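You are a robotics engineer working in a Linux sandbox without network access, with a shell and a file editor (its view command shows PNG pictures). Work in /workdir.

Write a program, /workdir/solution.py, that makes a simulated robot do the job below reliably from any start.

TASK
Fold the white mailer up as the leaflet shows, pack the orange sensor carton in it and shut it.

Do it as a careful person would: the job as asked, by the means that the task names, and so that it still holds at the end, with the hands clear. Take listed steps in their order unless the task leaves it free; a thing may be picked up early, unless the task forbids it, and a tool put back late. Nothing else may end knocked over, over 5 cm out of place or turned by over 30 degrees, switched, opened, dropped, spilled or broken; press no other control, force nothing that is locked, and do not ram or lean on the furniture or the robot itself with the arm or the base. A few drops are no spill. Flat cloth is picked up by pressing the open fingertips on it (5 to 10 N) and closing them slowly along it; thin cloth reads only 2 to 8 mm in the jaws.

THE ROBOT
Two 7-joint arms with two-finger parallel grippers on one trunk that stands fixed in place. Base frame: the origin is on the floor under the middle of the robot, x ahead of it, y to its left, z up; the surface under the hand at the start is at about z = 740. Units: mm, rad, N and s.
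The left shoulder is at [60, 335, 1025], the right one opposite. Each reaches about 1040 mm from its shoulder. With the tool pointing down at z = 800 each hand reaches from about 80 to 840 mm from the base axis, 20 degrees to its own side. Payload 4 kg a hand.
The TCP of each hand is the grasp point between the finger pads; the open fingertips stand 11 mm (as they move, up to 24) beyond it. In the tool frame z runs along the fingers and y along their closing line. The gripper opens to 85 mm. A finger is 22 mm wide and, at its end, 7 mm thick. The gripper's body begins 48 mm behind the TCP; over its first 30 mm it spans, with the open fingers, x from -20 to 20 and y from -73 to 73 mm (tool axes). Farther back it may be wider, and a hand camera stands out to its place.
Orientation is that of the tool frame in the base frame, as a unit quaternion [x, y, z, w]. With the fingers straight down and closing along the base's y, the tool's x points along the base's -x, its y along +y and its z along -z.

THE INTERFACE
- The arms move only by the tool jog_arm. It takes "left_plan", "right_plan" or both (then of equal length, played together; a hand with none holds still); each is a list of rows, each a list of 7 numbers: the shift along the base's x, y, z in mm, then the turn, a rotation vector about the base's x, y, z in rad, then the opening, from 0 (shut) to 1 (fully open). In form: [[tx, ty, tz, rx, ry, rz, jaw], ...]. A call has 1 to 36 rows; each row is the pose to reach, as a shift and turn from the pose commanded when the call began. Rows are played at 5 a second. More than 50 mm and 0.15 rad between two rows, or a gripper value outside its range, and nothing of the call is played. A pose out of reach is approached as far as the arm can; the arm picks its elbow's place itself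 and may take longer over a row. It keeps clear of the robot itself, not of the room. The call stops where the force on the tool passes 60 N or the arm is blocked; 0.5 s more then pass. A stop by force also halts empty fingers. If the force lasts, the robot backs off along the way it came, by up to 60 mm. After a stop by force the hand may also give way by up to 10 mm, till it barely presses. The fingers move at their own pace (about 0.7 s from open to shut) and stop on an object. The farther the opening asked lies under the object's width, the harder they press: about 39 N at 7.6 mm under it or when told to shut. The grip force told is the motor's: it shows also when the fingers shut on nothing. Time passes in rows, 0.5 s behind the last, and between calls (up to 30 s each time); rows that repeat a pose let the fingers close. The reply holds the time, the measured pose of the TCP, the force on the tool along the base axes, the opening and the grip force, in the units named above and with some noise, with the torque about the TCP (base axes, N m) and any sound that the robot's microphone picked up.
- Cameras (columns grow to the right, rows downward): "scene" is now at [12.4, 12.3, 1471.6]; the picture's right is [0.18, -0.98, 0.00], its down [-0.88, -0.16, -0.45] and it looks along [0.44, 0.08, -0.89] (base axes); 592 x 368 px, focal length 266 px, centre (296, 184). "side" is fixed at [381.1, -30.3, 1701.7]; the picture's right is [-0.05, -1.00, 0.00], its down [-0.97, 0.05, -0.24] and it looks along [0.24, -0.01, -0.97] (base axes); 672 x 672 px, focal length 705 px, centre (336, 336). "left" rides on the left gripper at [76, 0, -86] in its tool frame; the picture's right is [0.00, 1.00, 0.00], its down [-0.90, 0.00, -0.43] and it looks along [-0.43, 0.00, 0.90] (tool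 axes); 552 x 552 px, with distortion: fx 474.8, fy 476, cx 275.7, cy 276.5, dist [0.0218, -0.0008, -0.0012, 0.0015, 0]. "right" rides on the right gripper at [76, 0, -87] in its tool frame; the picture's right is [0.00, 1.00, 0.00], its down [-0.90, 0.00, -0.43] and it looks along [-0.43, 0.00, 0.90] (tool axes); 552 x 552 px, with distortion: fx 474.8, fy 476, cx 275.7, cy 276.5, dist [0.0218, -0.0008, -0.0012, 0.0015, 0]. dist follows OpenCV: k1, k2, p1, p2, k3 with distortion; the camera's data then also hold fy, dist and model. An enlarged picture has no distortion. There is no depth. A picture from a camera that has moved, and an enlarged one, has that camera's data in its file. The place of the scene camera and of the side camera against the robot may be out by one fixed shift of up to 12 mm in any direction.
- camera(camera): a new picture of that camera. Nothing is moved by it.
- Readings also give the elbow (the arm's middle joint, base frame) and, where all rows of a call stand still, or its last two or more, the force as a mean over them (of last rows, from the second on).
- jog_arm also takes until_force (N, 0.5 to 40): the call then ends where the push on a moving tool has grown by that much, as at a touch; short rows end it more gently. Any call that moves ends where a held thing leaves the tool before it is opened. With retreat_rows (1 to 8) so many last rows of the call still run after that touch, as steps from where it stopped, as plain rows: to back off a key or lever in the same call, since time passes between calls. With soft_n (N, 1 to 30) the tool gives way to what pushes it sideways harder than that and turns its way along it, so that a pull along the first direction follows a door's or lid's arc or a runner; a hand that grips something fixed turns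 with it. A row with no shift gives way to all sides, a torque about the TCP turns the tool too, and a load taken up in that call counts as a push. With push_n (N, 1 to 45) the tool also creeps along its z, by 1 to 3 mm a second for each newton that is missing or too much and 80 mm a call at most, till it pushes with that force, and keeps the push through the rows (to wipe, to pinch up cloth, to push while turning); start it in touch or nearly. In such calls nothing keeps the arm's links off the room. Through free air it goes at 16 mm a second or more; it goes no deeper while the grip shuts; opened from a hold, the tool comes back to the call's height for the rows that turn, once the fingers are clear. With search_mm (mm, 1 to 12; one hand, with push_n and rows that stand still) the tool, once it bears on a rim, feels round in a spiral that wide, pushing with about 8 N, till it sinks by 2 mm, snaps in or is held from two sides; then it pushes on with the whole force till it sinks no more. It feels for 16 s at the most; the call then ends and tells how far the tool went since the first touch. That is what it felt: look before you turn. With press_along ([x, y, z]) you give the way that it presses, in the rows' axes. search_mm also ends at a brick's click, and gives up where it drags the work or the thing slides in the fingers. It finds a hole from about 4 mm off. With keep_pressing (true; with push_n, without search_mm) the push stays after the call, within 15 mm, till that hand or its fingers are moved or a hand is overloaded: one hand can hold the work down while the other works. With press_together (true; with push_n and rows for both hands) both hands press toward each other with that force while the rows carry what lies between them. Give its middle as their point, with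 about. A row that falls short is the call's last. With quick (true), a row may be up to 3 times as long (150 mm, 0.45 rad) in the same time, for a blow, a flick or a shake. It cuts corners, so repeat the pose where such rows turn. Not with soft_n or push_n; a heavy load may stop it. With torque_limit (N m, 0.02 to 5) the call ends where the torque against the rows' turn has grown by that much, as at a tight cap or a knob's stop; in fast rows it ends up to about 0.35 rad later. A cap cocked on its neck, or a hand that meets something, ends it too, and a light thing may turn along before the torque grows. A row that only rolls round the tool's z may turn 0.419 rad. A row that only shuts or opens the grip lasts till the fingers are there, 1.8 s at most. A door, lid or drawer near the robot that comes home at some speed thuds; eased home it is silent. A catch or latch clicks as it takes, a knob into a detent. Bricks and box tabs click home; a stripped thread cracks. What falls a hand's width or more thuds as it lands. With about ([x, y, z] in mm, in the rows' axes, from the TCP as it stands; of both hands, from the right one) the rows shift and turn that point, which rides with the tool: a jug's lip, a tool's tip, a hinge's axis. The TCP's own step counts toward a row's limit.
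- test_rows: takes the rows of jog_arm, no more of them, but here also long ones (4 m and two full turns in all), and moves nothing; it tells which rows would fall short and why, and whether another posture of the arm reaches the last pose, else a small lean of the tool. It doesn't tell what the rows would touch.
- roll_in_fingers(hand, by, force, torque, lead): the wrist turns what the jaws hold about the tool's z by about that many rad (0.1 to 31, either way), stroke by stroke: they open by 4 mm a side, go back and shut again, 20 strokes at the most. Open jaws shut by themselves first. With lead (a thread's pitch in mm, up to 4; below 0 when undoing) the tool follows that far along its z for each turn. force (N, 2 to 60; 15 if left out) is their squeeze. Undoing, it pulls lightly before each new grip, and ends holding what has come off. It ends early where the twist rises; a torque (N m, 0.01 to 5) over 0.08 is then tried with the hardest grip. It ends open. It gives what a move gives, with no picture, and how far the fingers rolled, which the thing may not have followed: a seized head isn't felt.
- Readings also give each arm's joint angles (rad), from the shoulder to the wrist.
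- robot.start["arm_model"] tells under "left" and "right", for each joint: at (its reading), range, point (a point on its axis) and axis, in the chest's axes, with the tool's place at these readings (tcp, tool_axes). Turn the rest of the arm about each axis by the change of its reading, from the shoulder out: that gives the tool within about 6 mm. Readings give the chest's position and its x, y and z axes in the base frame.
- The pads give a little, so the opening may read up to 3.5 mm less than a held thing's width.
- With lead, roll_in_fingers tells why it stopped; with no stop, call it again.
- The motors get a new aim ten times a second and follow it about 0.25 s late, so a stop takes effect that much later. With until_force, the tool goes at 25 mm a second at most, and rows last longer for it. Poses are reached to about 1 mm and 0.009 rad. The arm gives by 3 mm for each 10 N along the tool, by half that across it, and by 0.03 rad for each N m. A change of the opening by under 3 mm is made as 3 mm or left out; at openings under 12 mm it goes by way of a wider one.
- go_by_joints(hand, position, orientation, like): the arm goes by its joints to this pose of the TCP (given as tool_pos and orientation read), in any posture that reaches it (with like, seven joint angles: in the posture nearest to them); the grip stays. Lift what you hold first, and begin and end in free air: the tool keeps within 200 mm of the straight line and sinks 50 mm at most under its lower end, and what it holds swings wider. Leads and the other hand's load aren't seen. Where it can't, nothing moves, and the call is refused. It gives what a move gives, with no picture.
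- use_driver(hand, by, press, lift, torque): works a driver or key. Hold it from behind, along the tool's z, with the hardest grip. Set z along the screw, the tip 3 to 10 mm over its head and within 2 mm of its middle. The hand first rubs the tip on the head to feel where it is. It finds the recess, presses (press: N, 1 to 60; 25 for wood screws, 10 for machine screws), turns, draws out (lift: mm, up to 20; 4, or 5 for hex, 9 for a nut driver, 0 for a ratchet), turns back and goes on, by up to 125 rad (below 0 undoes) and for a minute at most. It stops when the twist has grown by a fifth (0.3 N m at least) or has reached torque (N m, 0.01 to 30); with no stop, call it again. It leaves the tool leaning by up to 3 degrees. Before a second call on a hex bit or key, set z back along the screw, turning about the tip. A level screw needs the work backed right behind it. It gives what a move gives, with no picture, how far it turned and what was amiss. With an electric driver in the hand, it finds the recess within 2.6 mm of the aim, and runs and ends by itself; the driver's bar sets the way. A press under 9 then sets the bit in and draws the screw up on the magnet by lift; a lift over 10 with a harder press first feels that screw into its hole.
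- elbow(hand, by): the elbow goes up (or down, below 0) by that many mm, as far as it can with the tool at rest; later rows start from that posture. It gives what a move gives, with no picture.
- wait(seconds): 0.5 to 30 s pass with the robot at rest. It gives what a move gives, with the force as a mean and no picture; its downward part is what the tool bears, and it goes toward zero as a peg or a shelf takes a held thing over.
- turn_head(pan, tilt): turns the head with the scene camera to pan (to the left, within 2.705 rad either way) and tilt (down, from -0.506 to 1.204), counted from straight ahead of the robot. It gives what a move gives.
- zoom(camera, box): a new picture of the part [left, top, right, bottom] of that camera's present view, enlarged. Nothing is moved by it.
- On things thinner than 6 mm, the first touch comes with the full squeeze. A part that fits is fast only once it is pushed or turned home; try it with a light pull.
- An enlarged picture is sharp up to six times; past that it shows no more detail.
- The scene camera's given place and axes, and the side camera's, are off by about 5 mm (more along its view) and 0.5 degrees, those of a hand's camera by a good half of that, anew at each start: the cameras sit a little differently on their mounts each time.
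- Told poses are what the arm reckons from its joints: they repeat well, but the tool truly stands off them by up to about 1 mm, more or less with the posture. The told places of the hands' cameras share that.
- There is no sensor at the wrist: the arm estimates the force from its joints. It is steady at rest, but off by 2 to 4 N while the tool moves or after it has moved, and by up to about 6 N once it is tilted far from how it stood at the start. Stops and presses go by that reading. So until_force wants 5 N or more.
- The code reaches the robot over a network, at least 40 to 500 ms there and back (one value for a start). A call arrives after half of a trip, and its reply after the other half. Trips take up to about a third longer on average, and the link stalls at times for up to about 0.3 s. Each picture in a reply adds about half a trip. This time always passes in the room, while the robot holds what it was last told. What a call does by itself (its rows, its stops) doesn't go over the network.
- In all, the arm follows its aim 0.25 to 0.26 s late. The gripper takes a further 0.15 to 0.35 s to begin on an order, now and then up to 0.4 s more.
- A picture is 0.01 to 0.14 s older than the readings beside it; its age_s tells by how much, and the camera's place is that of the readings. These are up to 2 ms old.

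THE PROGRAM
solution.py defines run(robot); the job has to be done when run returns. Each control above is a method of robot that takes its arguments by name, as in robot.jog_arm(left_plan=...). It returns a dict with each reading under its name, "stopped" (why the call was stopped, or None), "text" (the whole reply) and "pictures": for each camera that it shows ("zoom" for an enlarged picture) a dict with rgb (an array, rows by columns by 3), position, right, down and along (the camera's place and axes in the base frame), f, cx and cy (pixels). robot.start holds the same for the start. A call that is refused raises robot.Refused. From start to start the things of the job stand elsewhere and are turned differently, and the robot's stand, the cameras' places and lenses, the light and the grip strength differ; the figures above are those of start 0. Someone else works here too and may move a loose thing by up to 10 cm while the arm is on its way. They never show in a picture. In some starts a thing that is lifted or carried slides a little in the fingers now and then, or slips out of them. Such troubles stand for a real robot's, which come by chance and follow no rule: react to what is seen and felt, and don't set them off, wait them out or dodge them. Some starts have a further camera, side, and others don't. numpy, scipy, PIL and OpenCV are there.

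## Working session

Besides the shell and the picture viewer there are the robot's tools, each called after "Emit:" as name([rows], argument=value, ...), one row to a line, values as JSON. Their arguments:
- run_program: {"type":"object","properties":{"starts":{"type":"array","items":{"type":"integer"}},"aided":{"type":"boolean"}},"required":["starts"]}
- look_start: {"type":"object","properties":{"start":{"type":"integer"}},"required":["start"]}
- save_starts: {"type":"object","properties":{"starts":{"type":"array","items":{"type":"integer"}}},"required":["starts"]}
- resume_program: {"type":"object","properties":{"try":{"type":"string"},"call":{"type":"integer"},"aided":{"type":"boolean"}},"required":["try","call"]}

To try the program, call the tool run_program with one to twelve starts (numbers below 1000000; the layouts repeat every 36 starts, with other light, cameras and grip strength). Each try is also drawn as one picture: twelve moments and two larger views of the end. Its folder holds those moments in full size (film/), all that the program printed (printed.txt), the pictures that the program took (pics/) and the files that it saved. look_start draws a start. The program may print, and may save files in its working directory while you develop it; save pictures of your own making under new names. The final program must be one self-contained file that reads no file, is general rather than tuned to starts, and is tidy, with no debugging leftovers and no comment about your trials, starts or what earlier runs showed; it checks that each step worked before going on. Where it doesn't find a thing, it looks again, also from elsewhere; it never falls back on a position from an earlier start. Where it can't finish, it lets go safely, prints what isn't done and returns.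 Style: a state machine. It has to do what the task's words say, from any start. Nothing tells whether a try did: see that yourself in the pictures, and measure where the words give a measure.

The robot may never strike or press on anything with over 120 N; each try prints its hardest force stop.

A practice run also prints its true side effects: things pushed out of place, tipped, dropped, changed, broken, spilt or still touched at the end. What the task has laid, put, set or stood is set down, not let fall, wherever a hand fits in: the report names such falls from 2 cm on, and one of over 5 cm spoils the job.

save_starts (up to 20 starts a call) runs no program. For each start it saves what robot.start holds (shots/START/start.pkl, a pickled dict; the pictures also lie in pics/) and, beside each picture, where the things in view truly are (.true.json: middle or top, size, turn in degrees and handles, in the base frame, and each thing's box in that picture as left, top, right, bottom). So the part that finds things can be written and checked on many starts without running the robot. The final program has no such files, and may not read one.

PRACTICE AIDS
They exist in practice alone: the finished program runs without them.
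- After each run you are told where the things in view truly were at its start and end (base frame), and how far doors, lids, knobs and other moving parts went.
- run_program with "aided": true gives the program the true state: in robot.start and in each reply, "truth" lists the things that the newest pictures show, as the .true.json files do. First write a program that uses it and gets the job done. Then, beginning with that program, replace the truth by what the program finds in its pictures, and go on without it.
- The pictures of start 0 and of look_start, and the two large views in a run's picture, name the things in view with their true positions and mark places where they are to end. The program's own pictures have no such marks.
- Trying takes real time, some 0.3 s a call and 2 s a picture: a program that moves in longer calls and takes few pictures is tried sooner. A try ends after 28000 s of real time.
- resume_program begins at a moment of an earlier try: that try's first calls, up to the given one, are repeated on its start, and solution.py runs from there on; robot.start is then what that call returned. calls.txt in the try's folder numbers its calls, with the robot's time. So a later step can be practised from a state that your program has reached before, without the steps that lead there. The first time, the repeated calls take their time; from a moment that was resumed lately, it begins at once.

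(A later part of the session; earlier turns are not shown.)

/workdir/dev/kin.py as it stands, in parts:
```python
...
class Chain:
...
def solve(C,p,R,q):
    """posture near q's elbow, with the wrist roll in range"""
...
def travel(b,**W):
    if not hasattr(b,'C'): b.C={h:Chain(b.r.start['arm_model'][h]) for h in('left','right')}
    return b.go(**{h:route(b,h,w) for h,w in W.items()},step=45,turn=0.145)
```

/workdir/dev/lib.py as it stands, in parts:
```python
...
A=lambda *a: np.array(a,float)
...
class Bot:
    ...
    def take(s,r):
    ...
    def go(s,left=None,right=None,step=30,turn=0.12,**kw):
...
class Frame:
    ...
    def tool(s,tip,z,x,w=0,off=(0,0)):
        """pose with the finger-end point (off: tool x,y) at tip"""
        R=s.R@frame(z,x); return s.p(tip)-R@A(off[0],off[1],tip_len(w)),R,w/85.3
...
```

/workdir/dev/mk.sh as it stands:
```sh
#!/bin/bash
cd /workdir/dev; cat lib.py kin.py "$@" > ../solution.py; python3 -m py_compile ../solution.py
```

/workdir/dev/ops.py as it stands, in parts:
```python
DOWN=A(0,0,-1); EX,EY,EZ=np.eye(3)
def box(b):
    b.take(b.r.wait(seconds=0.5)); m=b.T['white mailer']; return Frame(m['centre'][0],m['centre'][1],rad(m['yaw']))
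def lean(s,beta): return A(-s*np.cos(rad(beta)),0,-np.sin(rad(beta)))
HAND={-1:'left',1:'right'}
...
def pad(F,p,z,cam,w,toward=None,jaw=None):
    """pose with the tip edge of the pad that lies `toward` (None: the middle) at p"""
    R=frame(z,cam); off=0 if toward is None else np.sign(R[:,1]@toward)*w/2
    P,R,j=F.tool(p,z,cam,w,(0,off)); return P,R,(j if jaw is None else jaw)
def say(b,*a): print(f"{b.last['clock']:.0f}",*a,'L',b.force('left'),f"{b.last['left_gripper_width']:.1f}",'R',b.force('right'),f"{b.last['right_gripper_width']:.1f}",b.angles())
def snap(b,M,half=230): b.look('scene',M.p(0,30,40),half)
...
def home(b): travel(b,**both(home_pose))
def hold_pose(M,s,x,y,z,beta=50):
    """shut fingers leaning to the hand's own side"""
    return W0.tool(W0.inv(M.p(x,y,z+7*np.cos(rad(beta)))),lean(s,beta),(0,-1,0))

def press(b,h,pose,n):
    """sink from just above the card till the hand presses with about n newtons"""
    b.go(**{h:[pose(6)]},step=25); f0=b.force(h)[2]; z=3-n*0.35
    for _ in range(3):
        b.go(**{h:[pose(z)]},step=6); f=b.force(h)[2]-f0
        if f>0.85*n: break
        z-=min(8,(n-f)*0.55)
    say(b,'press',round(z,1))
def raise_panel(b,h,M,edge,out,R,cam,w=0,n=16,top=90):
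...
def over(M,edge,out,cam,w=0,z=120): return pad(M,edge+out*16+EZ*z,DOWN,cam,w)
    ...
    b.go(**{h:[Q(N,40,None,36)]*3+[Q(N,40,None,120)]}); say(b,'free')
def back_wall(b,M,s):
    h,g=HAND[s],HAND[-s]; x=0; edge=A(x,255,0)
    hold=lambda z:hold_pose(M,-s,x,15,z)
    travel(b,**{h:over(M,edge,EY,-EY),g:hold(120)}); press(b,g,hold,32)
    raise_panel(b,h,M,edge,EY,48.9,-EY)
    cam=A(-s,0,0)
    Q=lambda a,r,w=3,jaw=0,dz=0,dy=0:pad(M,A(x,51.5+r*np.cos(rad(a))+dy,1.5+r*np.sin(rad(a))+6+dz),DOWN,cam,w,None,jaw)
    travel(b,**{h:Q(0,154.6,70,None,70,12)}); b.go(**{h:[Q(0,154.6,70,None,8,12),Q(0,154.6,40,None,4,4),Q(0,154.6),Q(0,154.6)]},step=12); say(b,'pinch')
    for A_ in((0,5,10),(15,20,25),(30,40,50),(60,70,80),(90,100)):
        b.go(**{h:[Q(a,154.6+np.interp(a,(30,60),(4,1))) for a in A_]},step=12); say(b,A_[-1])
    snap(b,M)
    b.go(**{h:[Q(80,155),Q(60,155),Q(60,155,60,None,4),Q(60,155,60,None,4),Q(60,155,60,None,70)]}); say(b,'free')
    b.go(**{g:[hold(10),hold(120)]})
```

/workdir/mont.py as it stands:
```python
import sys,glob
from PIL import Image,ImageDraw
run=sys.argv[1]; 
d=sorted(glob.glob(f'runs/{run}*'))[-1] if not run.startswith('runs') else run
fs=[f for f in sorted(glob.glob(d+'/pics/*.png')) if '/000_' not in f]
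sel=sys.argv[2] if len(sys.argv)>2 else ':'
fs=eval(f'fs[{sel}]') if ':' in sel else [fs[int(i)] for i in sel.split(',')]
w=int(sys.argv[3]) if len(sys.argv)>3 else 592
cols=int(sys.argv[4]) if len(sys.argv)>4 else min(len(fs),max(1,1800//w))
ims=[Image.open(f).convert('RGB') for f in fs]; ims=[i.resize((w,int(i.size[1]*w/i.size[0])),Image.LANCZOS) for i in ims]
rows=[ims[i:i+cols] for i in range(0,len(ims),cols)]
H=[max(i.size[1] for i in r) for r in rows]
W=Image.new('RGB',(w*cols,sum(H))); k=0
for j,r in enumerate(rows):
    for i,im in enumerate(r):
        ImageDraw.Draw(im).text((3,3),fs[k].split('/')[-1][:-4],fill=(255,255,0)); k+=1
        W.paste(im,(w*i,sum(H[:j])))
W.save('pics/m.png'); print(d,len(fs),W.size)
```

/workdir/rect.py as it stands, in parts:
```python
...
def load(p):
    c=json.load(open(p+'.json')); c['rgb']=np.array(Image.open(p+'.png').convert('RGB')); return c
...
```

```bash
cd /workdir; ls pics; cat shots/0/pics/000_side.true.json | head -c 3000; nproc; free -g
```

```text
lay0.png
lay1.png
lay2.png
leaf.png
m.png
rect.png
sides.png
{"time_s": 0.0, "things": [{"name": "white mailer", "centre": [540.0, -113.0, 741.0], "size": [176.0, 103.0, 3.0], "yaw": -163.0, "tilt": 0, "foot_top_z": [740.0, 743.0], "box": [327, 315, 443, 460]}, {"name": "orange sensor carton", "centre": [610.0, 83.0, 754.0], "size": [100.0, 42.0, 28.0], "yaw": -105.0, "tilt": 0, "foot_top_z": [740.0, 768.0], "box": [200, 316, 279, 365]}, {"name": "white mailer inside", "top": [541.0, -116.0, 743.0], "size": [132.0, 76.0], "yaw": -163.0}, {"name": "white mailer left front ear", "centre": [621.0, -8.0, 741.0], "handles": [[638.0, -6.0, 741.0]], "moves": "turns", "axis": [0.29, -0.96, 0.0], "pivot": [599.0, -12.0, 741.0], "now": -0.0, "shut_open": [90.0, 0.0], "box": [288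, 311, 326, 353]}, {"name": "white mailer front wall", "centre": [518.0, -37.0, 741.0], "moves": "turns", "axis": [0.96, 0.29, 0.0], "pivot": [525.0, -63.0, 741.0], "now": 0.0, "shut_open": [90.0, 0.0], "box": [291, 340, 370, 472]}, {"name": "white mailer right lid wing", "centre": [492.0, -291.0, 741.0], "handles": [[478.0, -306.0, 741.0]], "moves": "turns", "axis": [-0.29, 0.96, 0.0], "pivot": [511.0, -283.0, 741.0], "now": 0.0, "shut_open": [90.0, 0.0], "box": [479, 394, 542, 434]}, {"name": "white mailer right back ear", "centre": [460.0, -218.0, 741.0], "handles": [[442.0, -219.0, 741.0]], "moves": "turns", "axis": [-0.29, 0.96, 0.0], "pivot": [482.0, -213.0, 741.0], "now": 0.0, "shut_open": [90.0, 0.0], "box": [444, 419, 483, 463]}, {"name": "white mailer lid", "centre": [585.0, -263.0, 741.0], "moves": "turns", "axis": [-0.96, -0.29, 0.0], "pivot": [571.0, -215.0, 741.0], "now": -0.0, "shut_open": [90.0, 0.0], "box": [436, 287, 538, 413]}, {"name": "white mailer back wall", "centre": [563.0, -188.0, 741.0], "moves": "turns", "axis": [-0.96, -0.29, 0.0], "pivot": [555.0, -162.0, 741.0], "now": -0.0, "shut_open": [90.0, 0.0], "box": [397, 304, 479, 432]}, {"name": "white mailer right outer wall", "centre": [429.0, -146.0, 741.0], "moves": "turns", "axis": [-0.29, 0.96, 0.0], "pivot": [456.0, -138.0, 741.0], "now": -0.0, "shut_open": [90.0, 0.0], "box": [371, 434, 458, 500]}, {"name": "white mailer right front ear", "centre": [415.0, -69.0, 741.0], "handles": [[400.0, -77.0, 741.0]], "moves": "turns", "axis": [-0.29, 0.96, 0.0], "pivot": [436.0, -60.0, 741.0], "now": -0.0, "shut_open": [90.0, 0.0], "box": [333, 458, 378, 501]}, {"name": "white mailer right wall top", "centre": [399.0, -155.0, 741.0], "moves": "turns", "axis": [-0.29, 0.96, 0.0], "pivot": [403.0, -154.0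, 741.0], "now": -0.0, "shut_open": [90.0, 0.0], "box": [387, 474, 457, 503]}, {"name": "white mailer tuck flap", "centre": [606.0, -333.0, 741.0], "handles": [[611.0, -349.0, 741.0]], "moves": "turns", "axis": [-0.96, -0.29, 0.0], "pivot": [599.0, -310.0, 741.0], "now": -0.0, "shut_open": [90.0, 0.0], "box": [503, 284, 570, 375]}, {"name": "white mailer right inner wall", "centre": [371.0, -163.0, 741.0], "handles": [[352.0, -169.0, 741.0]], "moves": "turns", "axis": [-0.292
               total        used        free      shared  buff/cache   available
Mem:               3           0           3           0           0           3
Swap:              0           0           0
```

```bash
cd /workdir; cat t3.py | head -40; cat > t4.py <<'E'
import pickle,sys
exec(open('dev/lib.py').read()); exec(open('dev/kin.py').read()); exec(open('dev/ops.py').read())
st=pickle.load(open('shots/0/start.pkl','rb'))
C={h:Chain(st['arm_model'][h]) for h in('left','right')}
for X,Y in((380,-100),(440,-100),(460,40)):
  M=Frame(X,Y,rad(-90))
  for h,s in(('right',1),('left',-1)):
    q=np.array(st[h+'_joint angles'])
    for i,a in enumerate((0,45,90,110,130,150)):
        lam=max(0,a-100); u=A(0,-np.sin(rad(lam)),np.cos(rad(lam)))
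        p,R,_=M.tool(A(0,51.5+154.6*np.cos(rad(a)),1.5+154.6*np.sin(rad(a)))+18*u,-u,(s,0,0),3)
        r=solve(C[h],p,R,q)
        print(X,Y,h,a,None if r is None else np.round(r,2))
        if r is not None:q=r
E
python3 t4.py
```

```text
import pickle
exec(open('dev/lib.py').read()); exec(open('dev/kin.py').read())
st=pickle.load(open('shots/0/start.pkl','rb'))
C={h:Chain(st['arm_model'][h]) for h in('left','right')}
np.set_printoptions(precision=2)
print(C['left'].lim.T); print(C['right'].lim.T)
for X,Y in((420,-60),(500,-60),(560,0)):
  M=Frame(X,Y,rad(-90)); print('box',X,Y)
  for h,s in(('left',-1),('right',1)):
    q=np.array(st[h+'_joint angles'])
    for name,tip,z,x in [
      ('vert cam robot',(s*85,0,25),(0,0,-1),(0,-1,0)),
      ('vert cam robot far',(s*230,0,0),(0,0,-1),(0,-1,0)),
      ('vert cam robot mid',(0,-100,0),(0,0,-1),(0,-1,0)),
      ('vert cam robot lid',(0,260,0),(0,0,-1),(0,-1,0)),
      ('vert cam out',(0,-100,0),(0,0,-1),(s,0,0)),
      ('b45 cam robot',(s*20,0,0),(-s,0,-1),(0,-1,0)),
      ('b45 cam robot far',(s*180,0,20),(-s,0,-1),(0,-1,0)),
      ('b60 cam robot',(s*20,0,0),(-s*.5,0,-.87),(0,-1,0)),
      ('b45 cam lid',(s*20,0,0),(-s,0,-1),(0,1,0)),
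      ('b25 cam up',(s*110,55,25),(-s*.9,0,-.42),(0,0,1)),
      ('b25 cam up f',(s*110,-55,25),(-s*.9,0,-.42),(0,0,1)),
      ('b0 cam up',(s*100,60,110),(-s,0,0),(0,0,1)),
      ]:
      p,R,_=M.tool(tip,z,x); r=solve(C[h],p,R,q)
      print(f'  {h:5s} {name:20s}', None if r is None else (r,C[h].margin(r).min().round(2)))
380 -100 right 0 [ 0.   1.1 -0.8  1.3  0.8  1.1 -2.5]
380 -100 right 45 [ 0.   0.8 -0.8  1.4  0.6  1.2 -2.5]
380 -100 right 90 [-0.   0.6 -0.9  1.7  0.5  1.1 -2.5]
380 -100 right 110 [ 0.2  0.3 -0.6  2.   0.4  0.8 -2.6]
380 -100 right 130 [ 0.5  0.3 -0.8  2.4  1.2  0.8  2.5]
380 -100 right 150 None
380 -100 left 0 [ 0.6  1.2 -0.4  0.8  0.4  1.3 -2.4]
380 -100 left 45 [ 0.6  1.  -0.4  0.8  0.3  1.4 -2.5]
380 -100 left 90 [ 0.7  0.7 -0.4  1.2  0.3  1.3 -2.6]
380 -100 left 110 [ 1.2  0.6  0.3  1.5 -0.   1.  -2.5]
380 -100 left 130 [ 2.1  0.9  1.2  1.8 -0.5  0.7 -2.3]
380 -100 left 150 [ 2.4  1.3  1.4  1.9 -0.6  0.6 -2.5]
440 -100 right 0 [ 0.1  1.1 -0.8  1.1  0.8  1.2 -2.4]
440 -100 right 45 [ 0.   0.9 -0.8  1.2  0.7  1.3 -2.4]
440 -100 right 90 [-0.   0.7 -0.9  1.5  0.5  1.2 -2.5]
440 -100 right 110 [ 0.2  0.4 -0.6  1.9  0.5  0.9 -2.6]
440 -100 right 130 [ 0.3  0.4 -0.8  2.3  1.3  0.8  2.6]
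440 -100 right 150 None
440 -100 left 0 [ 0.6  1.4 -0.5  0.2  0.4  1.5 -2.3]
440 -100 left 45 [ 0.6  1.1 -0.5  0.5  0.4  1.6 -2.4]
440 -100 left 90 [ 0.6  0.8 -0.4  1.   0.3  1.4 -2.5]
440 -100 left 110 [ 0.8  0.6 -0.1  1.4  0.3  1.1 -2.7]
440 -100 left 130 [ 1.8  0.7  0.9  1.8 -0.1  0.6 -2.6]
440 -100 left 150 [2.  0.9 0.7 1.9 0.8 0.5 2.5]
460 40 right 0 [ 0.4  1.3 -0.8  0.5  0.8  1.5 -2.3]
460 40 right 45 [ 0.4  1.1 -0.8  0.7  0.7  1.5 -2.4]
460 40 right 90 [ 0.3  0.9 -0.8  1.1  0.6  1.4 -2.6]
460 40 right 110 [ 0.8  0.6 -0.1  1.5  0.2  1.  -2.5]
460 40 right 130 [ 1.8  0.6  0.9  1.9 -0.1  0.5 -2.5]
460 40 right 150 [2.  0.9 0.9 2.1 0.9 0.3 2.5]
460 40 left 0 [ 0.3  1.2 -0.5  0.8  0.5  1.2 -2.2]
460 40 left 45 [ 0.3  0.9 -0.5  0.9  0.4  1.3 -2.2]
460 40 left 90 [ 0.3  0.7 -0.5  1.3  0.3  1.2 -2.4]
460 40 left 110 [ 0.5  0.5 -0.4  1.7  0.4  0.9 -2.6]
460 40 left 130 [ 0.6  0.5 -0.6  2.1  1.2  0.8  2.7]
460 40 left 150 [ 0.9  0.8 -0.7  2.4  1.6  1.3  1.8]
```

```bash
cd /workdir
python3 - <<'E'
s=open('dev/ops.py').read()
i=s.index('def back_wall')
s=s[:i]+'''def flap_hold(M,s,x=170,y=0,w=80,beta=60):
    """open fingers on the flat side flap"""
    return lambda z:M.tool((s*x,y,z+7*np.cos(rad(beta))),lean(s,beta),(0,0,1),w)
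def tuck_up(b,M,s):
    h,g=HAND[s],HAND[-s]; edge=A(0,255,0)
    hold=lambda z:hold_pose(M,-s,0,140,z)
    travel(b,**{h:over(M,edge,EY,-EY),g:hold(120)}); press(b,g,hold,32)
    raise_panel(b,h,M,edge,EY,48.9,-EY)
    b.go(**{h:[over(M,edge,EY,-EY)],g:[hold(10),hold(120)]}); say(b,'free')
def back_wall(b,M,s):
    h,g=HAND[s],HAND[-s]; x=0; cam=A(s,0,0)
    def Q(a,r,w=3,jaw=0,d=18,dy=0):
        lam=rad(np.clip(a-100,0,20)); u=A(0,-np.sin(lam),np.cos(lam))
        return pad(M,A(x,51.5+r*np.cos(rad(a))+dy,1.5+r*np.sin(rad(a)))+d*u,-u,cam,w,None,jaw)
    hold=flap_hold(M,-s)
    travel(b,**{h:Q(0,154.6,70,None,100,18),g:hold(100)}); press(b,g,hold,30)
    b.go(**{h:[Q(0,154.6,70,None,40,18),Q(0,154.6,70,None,18,18),Q(0,154.6,20,None,18,-8),Q(0,154.6,10,None,18,-2),Q(0,154.6),Q(0,154.6)]},step=10); say(b,'pinch')
    for A_ in((0,5,10),(15,20,25),(30,40,50),(60,70,80),(90,100),(110,120),(130,),(140,),(145,),(150,),(155,)):
        b.go(**{h:[Q(a,154.6+np.interp(a,(30,60),(2,1))) for a in A_]},step=12); say(b,A_[-1])
    snap(b,M)
    b.take(b.r.wait(seconds=9)); say(b,'held')
    b.go(**{h:[Q(a,155) for a in(140,125,110,95,85)]}); say(b,85)
    b.go(**{h:[Q(85,155,50,None)]*3+[Q(85,155,50,None,70)]}); say(b,'free')
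    b.go(**{g:[hold(10),hold(120)]})
'''
open('dev/ops.py','w').write(s)
E
cat > dev/e4.py <<'E'
def run(robot):
    b=Bot(robot); M=box(b)
    tuck_up(b,M,1); M=box(b)
    back_wall(b,M,1)
    home(b); M=box(b); snap(b,M); say(b)
E
dev/mk.sh ops.py e4.py
```

```text
(no output)
```

Emit:
resume_program(try="runs/025_start0", call=35, aided=true)

```text
start 0: the program ran to its end; ended at 171 s after 41 calls; force stops 0; side effects: none; picture: runs/026_start0/film.png
truly, at the start (base frame, mm): white mailer middle [540.0, -113.0, 741.0], turned -163.0 degrees; orange sensor carton middle [610.0, 83.0, 754.0], turned -105.0 degrees; white mailer inside top [541.0, -116.0, 743.0], turned -163.0 degrees; white mailer left front ear middle [621.0, -8.0, 741.0], turned to -0.0 degrees (shut 90.0, open 0.0); white mailer front wall middle [518.0, -37.0, 741.0], turned to 0.0 degrees (shut 90.0, open 0.0); white mailer right lid wing middle [492.0, -291.0, 741.0], turned to 0.0 degrees (shut 90.0, open 0.0); white mailer right back ear middle [460.0, -218.0, 741.0], turned to 0.0 degrees (shut 90.0, open 0.0); white mailer lid middle [585.0, -263.0, 741.0], turned to -0.0 degrees (shut 90.0, open 0.0); white mailer back wall middle [563.0, -188.0, 741.0], turned to -0.0 degrees (shut 90.0, open 0.0); white mailer right outer wall middle [429.0, -146.0, 741.0], turned to -0.0 degrees (shut 90.0, open 0.0); white mailer right front ear middle [415.0, -69.0, 741.0], turned to -0.0 degrees (shut 90.0, open 0.0); white mailer right wall top middle [399.0, -155.0, 741.0], turned to -0.0 degrees (shut 90.0, open 0.0); white mailer tuck flap middle [606.0, -333.0, 741.0], turned to -0.0 degrees (shut 90.0, open 0.0); white mailer right inner wall middle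 [371.0, -163.0, 741.0], turned to -0.0 degrees (shut 90.0, open 0.0); white mailer left outer wall middle [651.0, -79.0, 741.0], turned to -0.0 degrees (shut 90.0, open 0.0); white mailer left wall top middle [681.0, -71.0, 741.0], turned to -0.0 degrees (shut 90.0, open 0.0)
truly, at the end (base frame, mm): white mailer middle [438.0, -102.0, 742.0], turned -91.0 degrees; orange sensor carton middle [720.0, 170.0, 754.0], turned -90.0 degrees; white mailer inside top [442.0, -102.0, 743.0], turned -91.0 degrees; white mailer right lid wing middle [502.0, -200.0, 846.0], turned to 0.1 degrees (shut 90.0, open 0.0); white mailer right front ear middle [382.0, -208.0, 767.0], turned to -0.4 degrees (shut 90.0, open 0.0); white mailer right inner wall middle [436.0, -279.0, 742.0], turned to 0.0 degrees (shut 90.0, open 0.0); white mailer tuck flap middle [508.0, -103.0, 919.0], turned to -3.0 degrees (shut 90.0, open 0.0); white mailer right wall top middle [436.0, -249.0, 742.0], turned to 0.0 degrees (shut 90.0, open 0.0); white mailer right back ear middle [494.0, -210.0, 767.0], turned to -0.9 degrees (shut 90.0, open 0.0); white mailer right outer wall middle [437.0, -218.0, 742.0], turned to 0.1 degrees (shut 90.0, open 0.0); white mailer left lid wing middle [505.0, -6.0, 846.0], turned to 0.1 degrees (shut 90.0, open 0.0); white mailer left inner wall middle [441.0, 75.0, 741.0], turned to 0.6 degrees (shut 90.0, open 0.0); white mailer lid middle [504.0, -103.0, 845.0], turned to 9.4 degrees (shut 90.0, open 0.0); blue patch lead middle [512.0, -463.0, 742.0]; white mailer left wall top middle [441.0, 45.0, 742.0], turned to -0.6 degrees (shut 90.0, open 0.0); white mailer left front ear middle [385.0, 6.0, 767.0], turned to -0.4 degrees (shut 90.0, open 0.0)
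truly, parts that move: white mailer left front ear turns from 90 (shut) to 0 (open) degrees: -0 at the start, -11.2 to -0 on the way, -0.4 at the end; white mailer front wall turns from 90 (shut) to 0 (open) degrees: 0 at the start, 0 to 140.1 on the way, 82.4 at the end; white mailer right lid wing turns from 90 (shut) to 0 (open) degrees: 0 at the start, 0 to 0.3 on the way, 0.1 at the end; white mailer right back ear turns from 90 (shut) to 0 (open) degrees: 0 at the start, -0.9 to 0.4 on the way, -0.9 at the end; white mailer lid turns from 90 (shut) to 0 (open) degrees: -0 at the start, -0 to 21.5 on the way, 9.4 at the end; white mailer back wall turns from 90 (shut) to 0 (open) degrees: -0 at the start, -0.1 to 140.8 on the way, 78 at the end; white mailer right outer wall turns from 90 (shut) to 0 (open) degrees: -0 at the start, -0 to 0.4 on the way, 0.1 at the end; white mailer right front ear turns from 90 (shut) to 0 (open) degrees: -0 at the start, -11.2 to -0 on the way, -0.4 at the end
 @[439.0, -102.0, 742.0] -91.0 t0
108 arc L [-7.5 10.1 32.2] 0.0 R [ 4.  -0.6  6.4] 0.0 fw=83 tf=88 @[439.0, -102.0, 742.0] -91.0 t0
109 off L [-7.5  9.9 32.2] 0.0 R [-0.1  0.8 -0.5] 0.0 fw=83 tf=43 @[439.0, -102.0, 742.0] -91.0 t0
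112 free L [0.9 1.8 0.2] 0.0 R [ 0.  -0.2 -0.3] 0.0 fw=83 tf=43 @[439.0, -101.0, 742.0] -91.0 t0
126 press -11.0 L [-1.5  3.9 31.6] 82.9 R [-0.7 -0.6  2.1] 69.9 fw=83 tf=43 @[439.0, -101.0, 742.0] -91.0 t0
130 pinch L [-2.   4.4 31.3] 82.9 R [-4.1 -0.7  5.4] 3.2 fw=83 liw=1 tf=89 @[437.0, -101.0, 742.0] -91.0 t0
132 10 L [-2.   4.  31.4] 82.9 R [-3.  -0.2 -0.2] 2.9 bw=5 fw=83 liw=1 lwt=-1 lid=5 tf=79 @[437.0, -102.0, 742.0] -91.0 t0
134 25 L [-1.9  3.8 31.1] 82.9 R [ 0.1  1.  -2.8] 2.9 bw=15 fw=83 liw=3 low=-5 lwt=2 lid=11 tf=64 @[437.0, -101.0, 746.0] -91.0 t0
136 50 L [-1.8  3.9 31.5] 82.9 R [ 2.1  1.5 -0.7] 2.9 bw=41 fw=83 liw=1 low=-2 lwt=1 lid=12 tf=38 @[437.0, -102.0, 743.0] -91.0 t0
138 80 L [-1.8  3.8 31.2] 82.9 R [3.7 1.1 2.2] 2.9 bw=73 fw=83 liw=1 lwt=-1 lid=9 tf=8 @[437.0, -102.0, 742.0] -91.0 t0
140 100 L [-1.8  3.6 31.2] 82.9 R [0.8 2.1 5.2] 3.2 bw=94 fw=83 liw=1 lwt=-1 lid=9 tf=-12 @[437.0, -102.0, 742.0] -91.0 t0
142 120 L [-1.7  3.6 31.1] 83.2 R [-0.2  1.2  5.1] 2.9 bw=113 fw=83 liw=1 lwt=-1 lid=10 tf=-13 @[437.0, -102.0, 741.0] -91.0 t0
143 130 L [-1.9  3.5 30.9] 82.9 R [-0.3  2.9  6.2] 2.9 bw=124 fw=83 liw=1 lwt=-1 lid=9 tf=-23 @[437.0, -102.0, 741.0] -91.0 t0
144 140 L [-2.1  3.5 30.9] 82.9 R [-1.4  3.   6.7] 2.9 bw=135 fw=83 liw=1 lwt=-1 lid=8 tf=-33 @[438.0, -102.0, 741.0] -91.0 t0
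146 145 L [-2.   3.4 30.9] 82.9 R [-0.4  1.4  5. ] 2.9 bw=137 fw=83 lbe=-2 liw=1 lwt=-1 lid=12 tf=-39 @[438.0, -102.0, 742.0] -91.0 t0
147 150 L [-1.9  3.5 31.1] 82.9 R [1.8 2.8 3.7] 2.9 bw=139 fw=83 lbe=-5 liw=1 lwt=-1 lid=17 tf=-45 @[438.0, -102.0, 742.0] -91.0 t0
148 155 L [-1.8  3.3 30.7] 82.9 R [1.9 2.  5.6] 2.9 bw=141 fw=83 lbe=-8 liw=1 lwt=-1 lid=22 tf=-51 @[438.0, -102.0, 742.0] -91.0 t0
158 held L [-1.9  3.5 31.2] 82.9 R [1.8 1.5 5.5] 2.9 bw=141 fw=82 lbe=-10 liw=1 lwt=-1 lid=21 tf=-51 @[438.0, -102.0, 742.0] -91.0 t0
160 85 L [-2.   3.2 30.8] 82.9 R [-2.1  1.2  6.4] 2.9 bw=78 fw=82 lbe=-1 liw=1 lid=11 rbe=-1 tf=1 @[438.0, -102.0, 742.0] -91.0 t0
163 free L [-1.8  3.3 30.9] 82.9 R [ 1.1 -0.1 -0.6] 50.5 bw=78 fw=82 lbe=-1 liw=1 lwt=-1 lid=9 rbe=-1 tf=-3 @[438.0, -102.0, 742.0] -91.0 t0
  (left the tool) 2 5
170 L [ 1.2  1.1 -0.2] 29.9 R [-0.2  1.   0.1] 30.4 liw=1 lwt=-1 lid=9 rbe=-1 tf=-3 @[438.0, -102.0, 742.0] -91.0 t0
```

View /workdir/runs/026_start0/film.png

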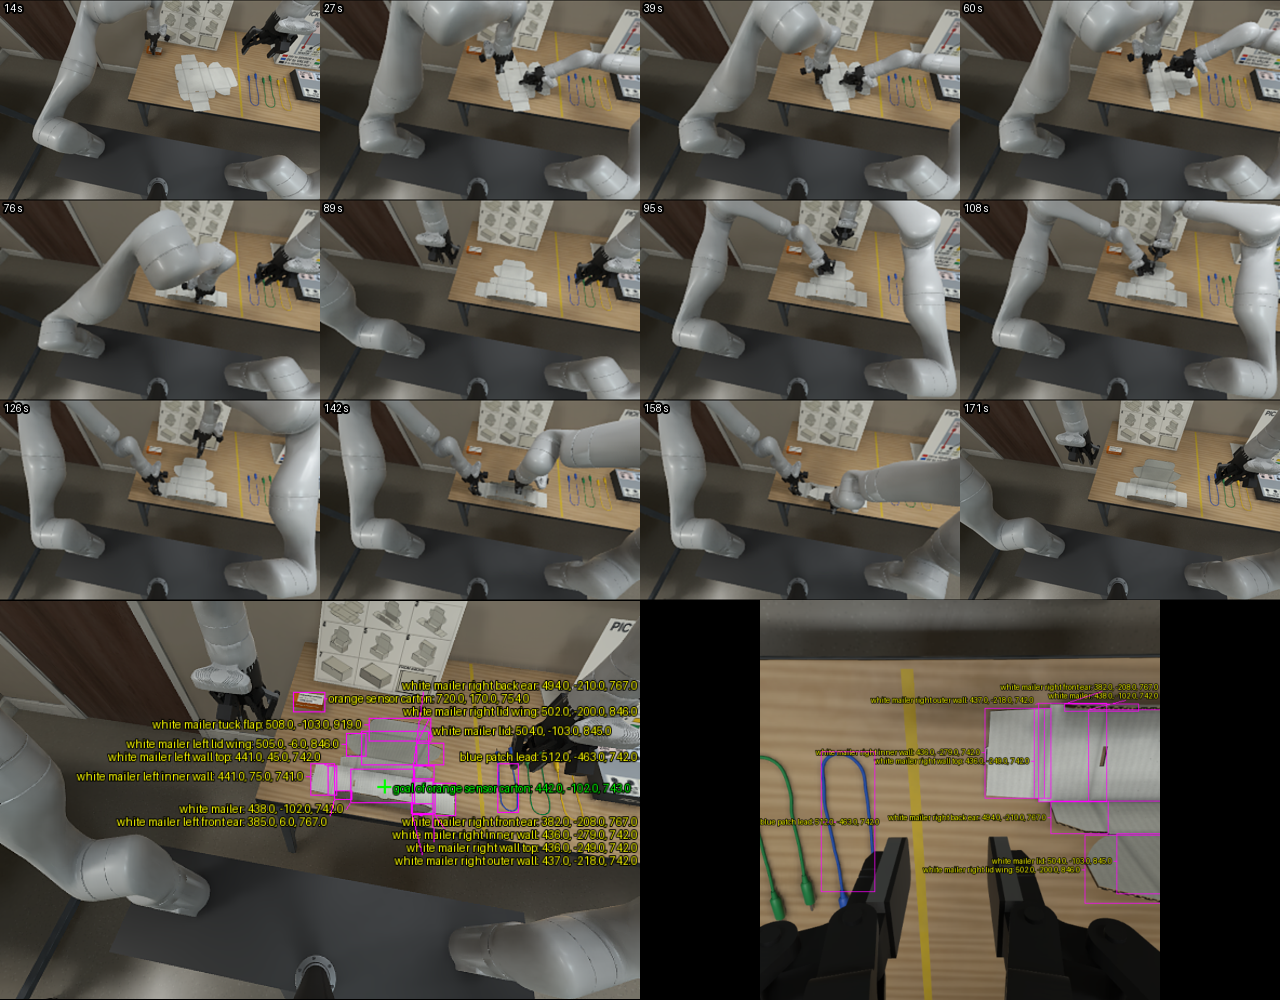

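```bash
cd /workdir; tail -5 runs/026_start0/calls.txt; head -8 runs/026_start0/printed.txt | cut -c1-200
```

```text
72 164.2 s jog_arm
73 165.5 s jog_arm
74 169.4 s jog_arm
75 170.5 s wait
76 170.7 s zoom
98 press -21.0 L [-7.8 10.8 30.2] 0.0 R [-0.6 -1.2  2.1] 0.0 fw=83 @[439.0, -102.0, 742.0] -90.0 t0
102 push 7.0 14.6 L [-7.5  9.7 31.2] 0.0 R [14.5  4.4  1.5] 0.0 fw=83 tf=2 @[439.0, -102.0, 742.0] -91.0 t0
105 arc L [-7.8 10.3 32.5] 0.0 R [11.6  0.4  2.7] 0.0 fw=83 tf=34 @[439.0, -102.0, 742.0] -91.0 t0
108 arc L [-7.5 10.1 32.2] 0.0 R [ 4.  -0.6  6.4] 0.0 fw=83 tf=88 @[439.0, -102.0, 742.0] -91.0 t0
109 off L [-7.5  9.9 32.2] 0.0 R [-0.1  0.8 -0.5] 0.0 fw=83 tf=43 @[439.0, -102.0, 742.0] -91.0 t0
112 free L [0.9 1.8 0.2] 0.0 R [ 0.  -0.2 -0.3] 0.0 fw=83 tf=43 @[439.0, -101.0, 742.0] -91.0 t0
126 press -11.0 L [-1.5  3.9 31.6] 82.9 R [-0.7 -0.6  2.1] 69.9 fw=83 tf=43 @[439.0, -101.0, 742.0] -91.0 t0
130 pinch L [-2.   4.4 31.3] 82.9 R [-4.1 -0.7  5.4] 3.2 fw=83 liw=1 tf=89 @[437.0, -101.0, 742.0] -91.0 t0
```

```bash
cd /workdir
cat >> dev/ops.py <<'E'
def ear(b,M,s,w,beta=19,gap=44,z=25):
    """w: -1 front, +1 back"""
    h=HAND[s]; t=lean(s,beta)
    F=lambda x,y,o=gap,jaw=None,dz=0:pad(M,A(s*x,w*y,z+dz),t,EZ,o,-w*EY,jaw)
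    travel(b,**{h:F(175,76,dz=30)})
    b.go(**{h:[F(150,76),F(114,76)]},step=20)
    for p in((114,50),(110,36),(100,29),(85,26),(70,28),(58,36)):
        b.go(**{h:[F(*p)]},step=8); say(b,p)
    b.go(**{h:[F(56,44,22),F(56,51,4),F(56,51,4)]},step=6); say(b,'pinch')
    b.go(**{h:[F(56,34,gap),F(56,34,gap),F(70,28),F(90,26),F(150,26)]},step=10); say(b,'out')
def ears(b,M,s):
    g=HAND[-s]; hold=flap_hold(M,-s)
    travel(b,**{g:hold(100)}); press(b,g,hold,25)
    ear(b,M,s,-1); ear(b,M,s,1)
    b.go(**{g:[hold(10),hold(120)],HAND[s]:[(b.cmd[HAND[s]][0]+A(0,-s*30,120),b.cmd[HAND[s]][1],None)]})
E
cat > dev/e4.py <<'E'
def run(robot):
    b=Bot(robot); M=box(b)
    ears(b,M,1); home(b); M=box(b); snap(b,M); say(b)
    ears(b,M,-1); home(b); M=box(b); snap(b,M); say(b)
E
dev/mk.sh ops.py e4.py
```

```text
(no output)
```

Emit:
resume_program(try="runs/026_start0", call=75, aided=true)

```text
start 0: the program ran to its end; ended at 279 s after 61 calls; force stops 0; side effects: none; picture: runs/027_start0/film.png
truly, at the start (base frame, mm): white mailer middle [540.0, -113.0, 741.0], turned -163.0 degrees; orange sensor carton middle [610.0, 83.0, 754.0], turned -105.0 degrees; white mailer inside top [541.0, -116.0, 743.0], turned -163.0 degrees; white mailer left front ear middle [621.0, -8.0, 741.0], turned to -0.0 degrees (shut 90.0, open 0.0); white mailer front wall middle [518.0, -37.0, 741.0], turned to 0.0 degrees (shut 90.0, open 0.0); white mailer right lid wing middle [492.0, -291.0, 741.0], turned to 0.0 degrees (shut 90.0, open 0.0); white mailer right back ear middle [460.0, -218.0, 741.0], turned to 0.0 degrees (shut 90.0, open 0.0); white mailer lid middle [585.0, -263.0, 741.0], turned to -0.0 degrees (shut 90.0, open 0.0); white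 mailer back wall middle [563.0, -188.0, 741.0], turned to -0.0 degrees (shut 90.0, open 0.0); white mailer right outer wall middle [429.0, -146.0, 741.0], turned to -0.0 degrees (shut 90.0, open 0.0); white mailer right front ear middle [415.0, -69.0, 741.0], turned to -0.0 degrees (shut 90.0, open 0.0); white mailer right wall top middle [399.0, -155.0, 741.0], turned to -0.0 degrees (shut 90.0, open 0.0); white mailer tuck flap middle [606.0, -333.0, 741.0], turned to -0.0 degrees (shut 90.0, open 0.0); white mailer right inner wall middle [371.0, -163.0, 741.0], turned to -0.0 degrees (shut 90.0, open 0.0); white mailer left outer wall middle [651.0, -79.0, 741.0], turned to -0.0 degrees (shut 90.0, open 0.0); white mailer left wall top middle [681.0, -71.0, 741.0], turned to -0.0 degrees (shut 90.0, open 0.0)
truly, at the end (base frame, mm): white mailer middle [441.0, -102.0, 742.0], turned -91.0 degrees; orange sensor carton middle [720.0, 170.0, 754.0], turned -90.0 degrees; white mailer inside top [445.0, -102.0, 743.0], turned -91.0 degrees; white mailer right lid wing middle [502.0, -201.0, 846.0], turned to 0.0 degrees (shut 90.0, open 0.0); white mailer right inner wall middle [437.0, -279.0, 741.0], turned to 0.4 degrees (shut 90.0, open 0.0); white mailer tuck flap middle [509.0, -104.0, 919.0], turned to -3.5 degrees (shut 90.0, open 0.0); white mailer right front ear middle [405.0, -186.0, 771.0], turned to 90.0 degrees (shut 90.0, open 0.0); white mailer right wall top middle [438.0, -249.0, 742.0], turned to -0.4 degrees (shut 90.0, open 0.0); white mailer right back ear middle [473.0, -188.0, 771.0], turned to 89.6 degrees (shut 90.0, open 0.0); white mailer right outer wall middle [438.0, -218.0, 742.0], turned to 0.0 degrees (shut 90.0, open 0.0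); white mailer left lid wing middle [507.0, -7.0, 846.0], turned to 0.0 degrees (shut 90.0, open 0.0); white mailer left inner wall middle [445.0, 74.0, 742.0], turned to 0.5 degrees (shut 90.0, open 0.0); white mailer lid middle [505.0, -104.0, 845.0], turned to 8.3 degrees (shut 90.0, open 0.0); blue patch lead middle [512.0, -463.0, 742.0]; white mailer left wall top middle [445.0, 45.0, 742.0], turned to -0.4 degrees (shut 90.0, open 0.0); white mailer left front ear middle [409.0, -17.0, 771.0], turned to 89.7 degrees (shut 90.0, open 0.0)
truly, parts that move: white mailer left front ear turns from 90 (shut) to 0 (open) degrees: -0 at the start, -0.4 to 172 on the way, 89.7 at the end; white mailer front wall turns from 90 (shut) to 0 (open) degrees: 0 at the start, 0 to 93.8 on the way, 79.2 at the end; white mailer right lid wing turns from 90 (shut) to 0 (open) degrees: 0 at the start, 0 to 0.3 on the way, 0 at the end; white mailer right back ear turns from 90 (shut) to 0 (open) degrees: 0 at the start, -0.9 to 172 on the way, 89.6 at the end; white mailer lid turns from 90 (shut) to 0 (open) degrees: -0 at the start, -0 to 21.5 on the way, 8.3 at the end; white mailer back wall turns from 90 (shut) to 0 (open) degrees: -0 at the start, -0.1 to 140.8 on the way, 79.3 at the end; white mailer right outer wall turns from 90 (shut) to 0 (open) degrees: -0 at the start, -1.8 to 0.4 on the way, 0 at the end; white mailer right front ear turns from 90 (shut) to 0 (open) degrees: -0 at the start, -0.4 to 172 on the way, 90 at the end
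, -102.0, 742.0] -91.0 t0
  (left the tool) 5 9
230 L [2.  1.5 0.3] 29.6 R [ 0.6  0.6 -1.3] 30.4 lid=8 rbe=90 rfe=90 riw=1 rwt=1 tf=-3 @[439.0, -102.0, 742.0] -91.0 t0
238 press -5.8 L [-0.3  2.4  1.6] 29.6 R [-2.8 -1.7 25.7] 80.3 bw=78 fw=80 lid=8 rbe=90 rfe=90 tf=-3 @[439.0, -102.0, 742.0] -91.0 t0
244 (114, 50) L [-2.   1.   2.9] 44.4 R [-1.4 -0.2 21.8] 82.9 fw=92 lbe=-1 lfe=20 rbe=90 rfe=90 @[440.0, -102.0, 742.0] -91.0 t0
246 (110, 36) L [-0.1  3.   2.8] 44.4 R [-1.2 -0.2 21.6] 82.9 fw=93 lbe=-1 lfe=40 rbe=90 rfe=90 @[441.0, -102.0, 742.0] -91.0 t0
246 (100, 29) L [-0.1  2.7  2. ] 44.4 R [-1.2 -0.2 21.7] 82.9 fw=93 lbe=-1 lfe=64 rbe=90 rfe=90 @[441.0, -102.0, 742.0] -91.0 t0
248 (85, 26) L [-0.5  2.1  2.3] 44.4 R [-1.1 -0.2 21.6] 82.9 fw=91 lbe=-1 lfe=99 rbe=90 rfe=90 @[441.0, -102.0, 742.0] -91.0 t0
249 (70, 28) L [1.2 4.4 2.2] 44.4 R [-0.5  0.5 21.6] 82.9 fw=87 lbe=-1 lfe=126 rbe=90 rfe=90 @[441.0, -102.0, 742.0] -91.0 t0
250 (58, 36) L [0.1 3.5 1.8] 44.4 R [-0.6  0.4 21.5] 82.9 bw=78 fw=79 lbe=-1 lfe=146 rbe=90 rfe=90 @[441.0, -102.0, 742.0] -91.0 t0
251 pinch L [2.3 0.3 1.1] 7.2 R [ 0.1  0.6 22.5] 82.9 bw=78 fw=88 lbe=-1 lfe=172 rbe=90 rfe=90 riw=1 row=-1 @[439.0, -102.0, 742.0] -91.0 t0
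254 out L [-0.2  1.2  1.7] 44.4 R [ 0.   0.4 22.6] 82.9 fw=79 lbe=-1 lfe=90 rbe=90 rfe=90 @[438.0, -102.0, 742.0] -91.0 t0
260 (114, 50) L [1.9 1.7 1. ] 44.4 R [-0.1  0.3 22.5] 82.9 bw=93 lbe=16 lfe=90 rbe=90 rfe=90 @[438.0, -102.0, 742.0] -91.0 t0
262 (110, 36) L [3.5 3.6 1.9] 44.4 R [-0.1  0.4 22.3] 82.9 bw=93 lbe=40 lfe=90 rbe=90 rfe=90 @[438.0, -102.0, 742.0] -91.0 t0
263 (100, 29) L [0.9 3.8 1.6] 44.4 R [-0.1  0.4 22.3] 82.9 bw=92 lbe=65 lfe=90 rbe=90 rfe=90 @[438.0, -102.0, 742.0] -91.0 t0
264 (85, 26) L [0.8 3.9 1.1] 44.4 R [-0.2  0.4 22.2] 82.9 bw=92 lbe=99 lfe=90 rbe=90 rfe=90 @[438.0, -102.0, 742.0] -91.0 t0
265 (70, 28) L [0.1 1.7 3.4] 44.4 R [-0.1  0.6 22.1] 82.9 bw=88 lbe=128 lfe=90 lid=8 rbe=90 rfe=90 @[438.0, -102.0, 742.0] -91.0 t0
266 (58, 36) L [-0.2  3.1  2.5] 44.4 R [-0.3  0.5 22.4] 82.9 bw=78 lbe=145 lfe=90 lid=8 rbe=90 rfe=90 @[438.0, -102.0, 741.0] -91.0 t0
268 pinch L [-2.8  1.6  2.1] 7.2 R [-0.4  0.4 22.5] 82.9 bw=88 lbe=172 lfe=90 lid=8 rbe=90 rfe=90 @[440.0, -102.0, 742.0] -91.0 t0
271 out L [0.3 1.2 1.3] 44.4 R [-0.1  0.3 22.4] 82.9 bw=79 lbe=90 lfe=90 rbe=90 rfe=90 @[441.0, -102.0, 742.0] -91.0 t0
  (left the tool) 5 9
279 L [ 1.1  1.3 -0.2] 30.4 R [-0.7  0.9  0.1] 29.9 lfe=90 lid=8 rbe=90 rfe=90 tf=-4 @[441.0, -102.0, 742.0] -91.0 t0
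```

```bash
cd /workdir
tail -4 runs/027_start0/calls.txt; ls runs/027_start0/pics; python3 mont.py 027 -1: 1184 1
```

```text
133 274.1 s jog_arm
134 278.0 s jog_arm
135 279.2 s wait
136 279.3 s zoom
137_scene.json
137_scene.png
138_zoom.json
138_zoom.png
169_zoom.json
169_zoom.png
runs/027_start0 1 (1184, 736)
```

View /workdir/pics/m.png

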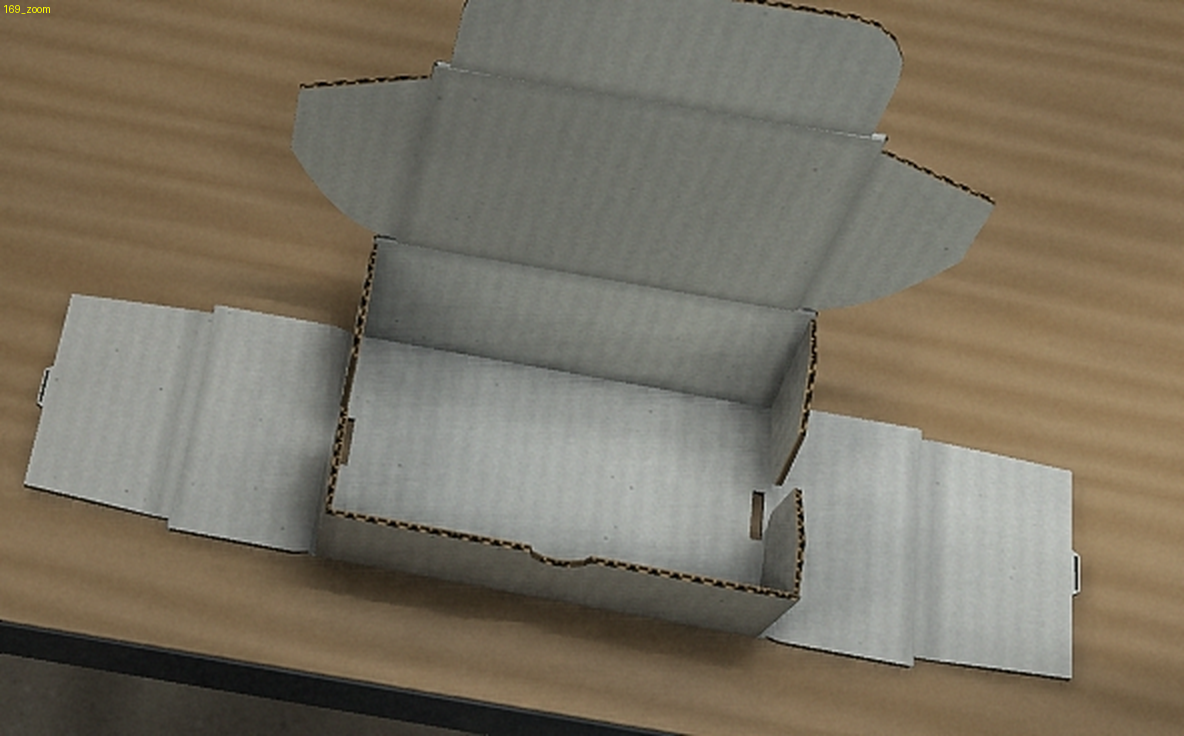

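```bash
cd /workdir; cat >> dev/ops.py <<'E'
def base_hold(M,s,x=35,y=-6,beta=60):
    return lambda z:M.tool((s*x,y,z+11*np.cos(rad(beta))),lean(s,beta),(0,0,-1))
def side_lift(b,M,s):
    h,g=HAND[s],HAND[-s]; out=s*EX; edge=A(s*203.8,-3,0); hold=base_hold(M,-s)
    travel(b,**{h:over(M,edge,out,out,32),g:hold(120)}); press(b,g,hold,28)
    raise_panel(b,h,M,edge,out,57,out,32,n=12)
    b.go(**{h:[over(M,edge,out,out,32)]}); say(b,'free')
def side_raise(b,M,s):
    h=HAND[s]; y=-15
    Q=lambda a,w=3,jaw=0,d=20,dx=0,r=59:pad(M,A(s*(88.3+r*np.cos(rad(a))+dx),y,1.5+r*np.sin(rad(a))+d),DOWN,-EY,w,None,jaw)
    travel(b,**{h:Q(0,66,None,110,22)})
    b.go(**{h:[Q(0,66,None,45,22),Q(0,66,None,20,22),Q(0,24,None,20,-7),Q(0,10,None,20,-2),Q(0),Q(0)]},step=10); say(b,'pinch')
    for A_ in((10,20),(30,40,50),(60,70,80),(90,)):
        b.go(**{h:[Q(a,r=60) for a in A_]},step=8); say(b,A_[-1])
    b.take(b.r.wait(seconds=3))
    b.go(**{h:[Q(70),Q(50)]+[Q(50,44,None,20,8)]*3+[Q(50,44,None,75,8)]}); say(b,'free')
def side_roll(b,M,s):
    h=HAND[s]; y=-12
    F=lambda x,z,o=44,jaw=None:pad(M,A(s*x,y,z),DOWN,-EY,o,-s*EX,jaw)
    b.go(**{h:[F(185,125),F(185,75)]})
    for p in((150,78),(125,88),(100,92),(85,93),(70,88),(58,78),(51,66),(49,52),(49,40),(49,28)):
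        b.go(**{h:[F(*p)]},step=8); say(b,p)
    snap(b,M,150)
    for p in((61,26,30),(71,24,20),(77,22,14),(80,22,10,0)):
        r=b.go(**{h:[F(*p),F(*p)]},step=8); say(b,p)
    b.go(**{h:[F(70,22,30)]*3+[F(70,110,30)]}); say(b,'free')
def side(b,M,s):
    side_lift(b,M,s); side_raise(b,M,s); side_roll(b,M,s)
    hold=base_hold(M,-s); b.go(**{HAND[-s]:[hold(10),hold(130)]})
E
cat > dev/e4.py <<'E'
def run(robot):
    b=Bot(robot); M=box(b)
    side(b,M,1); home(b); M=box(b); snap(b,M); say(b)
E
dev/mk.sh ops.py e4.py
```

```text
(no output)
```

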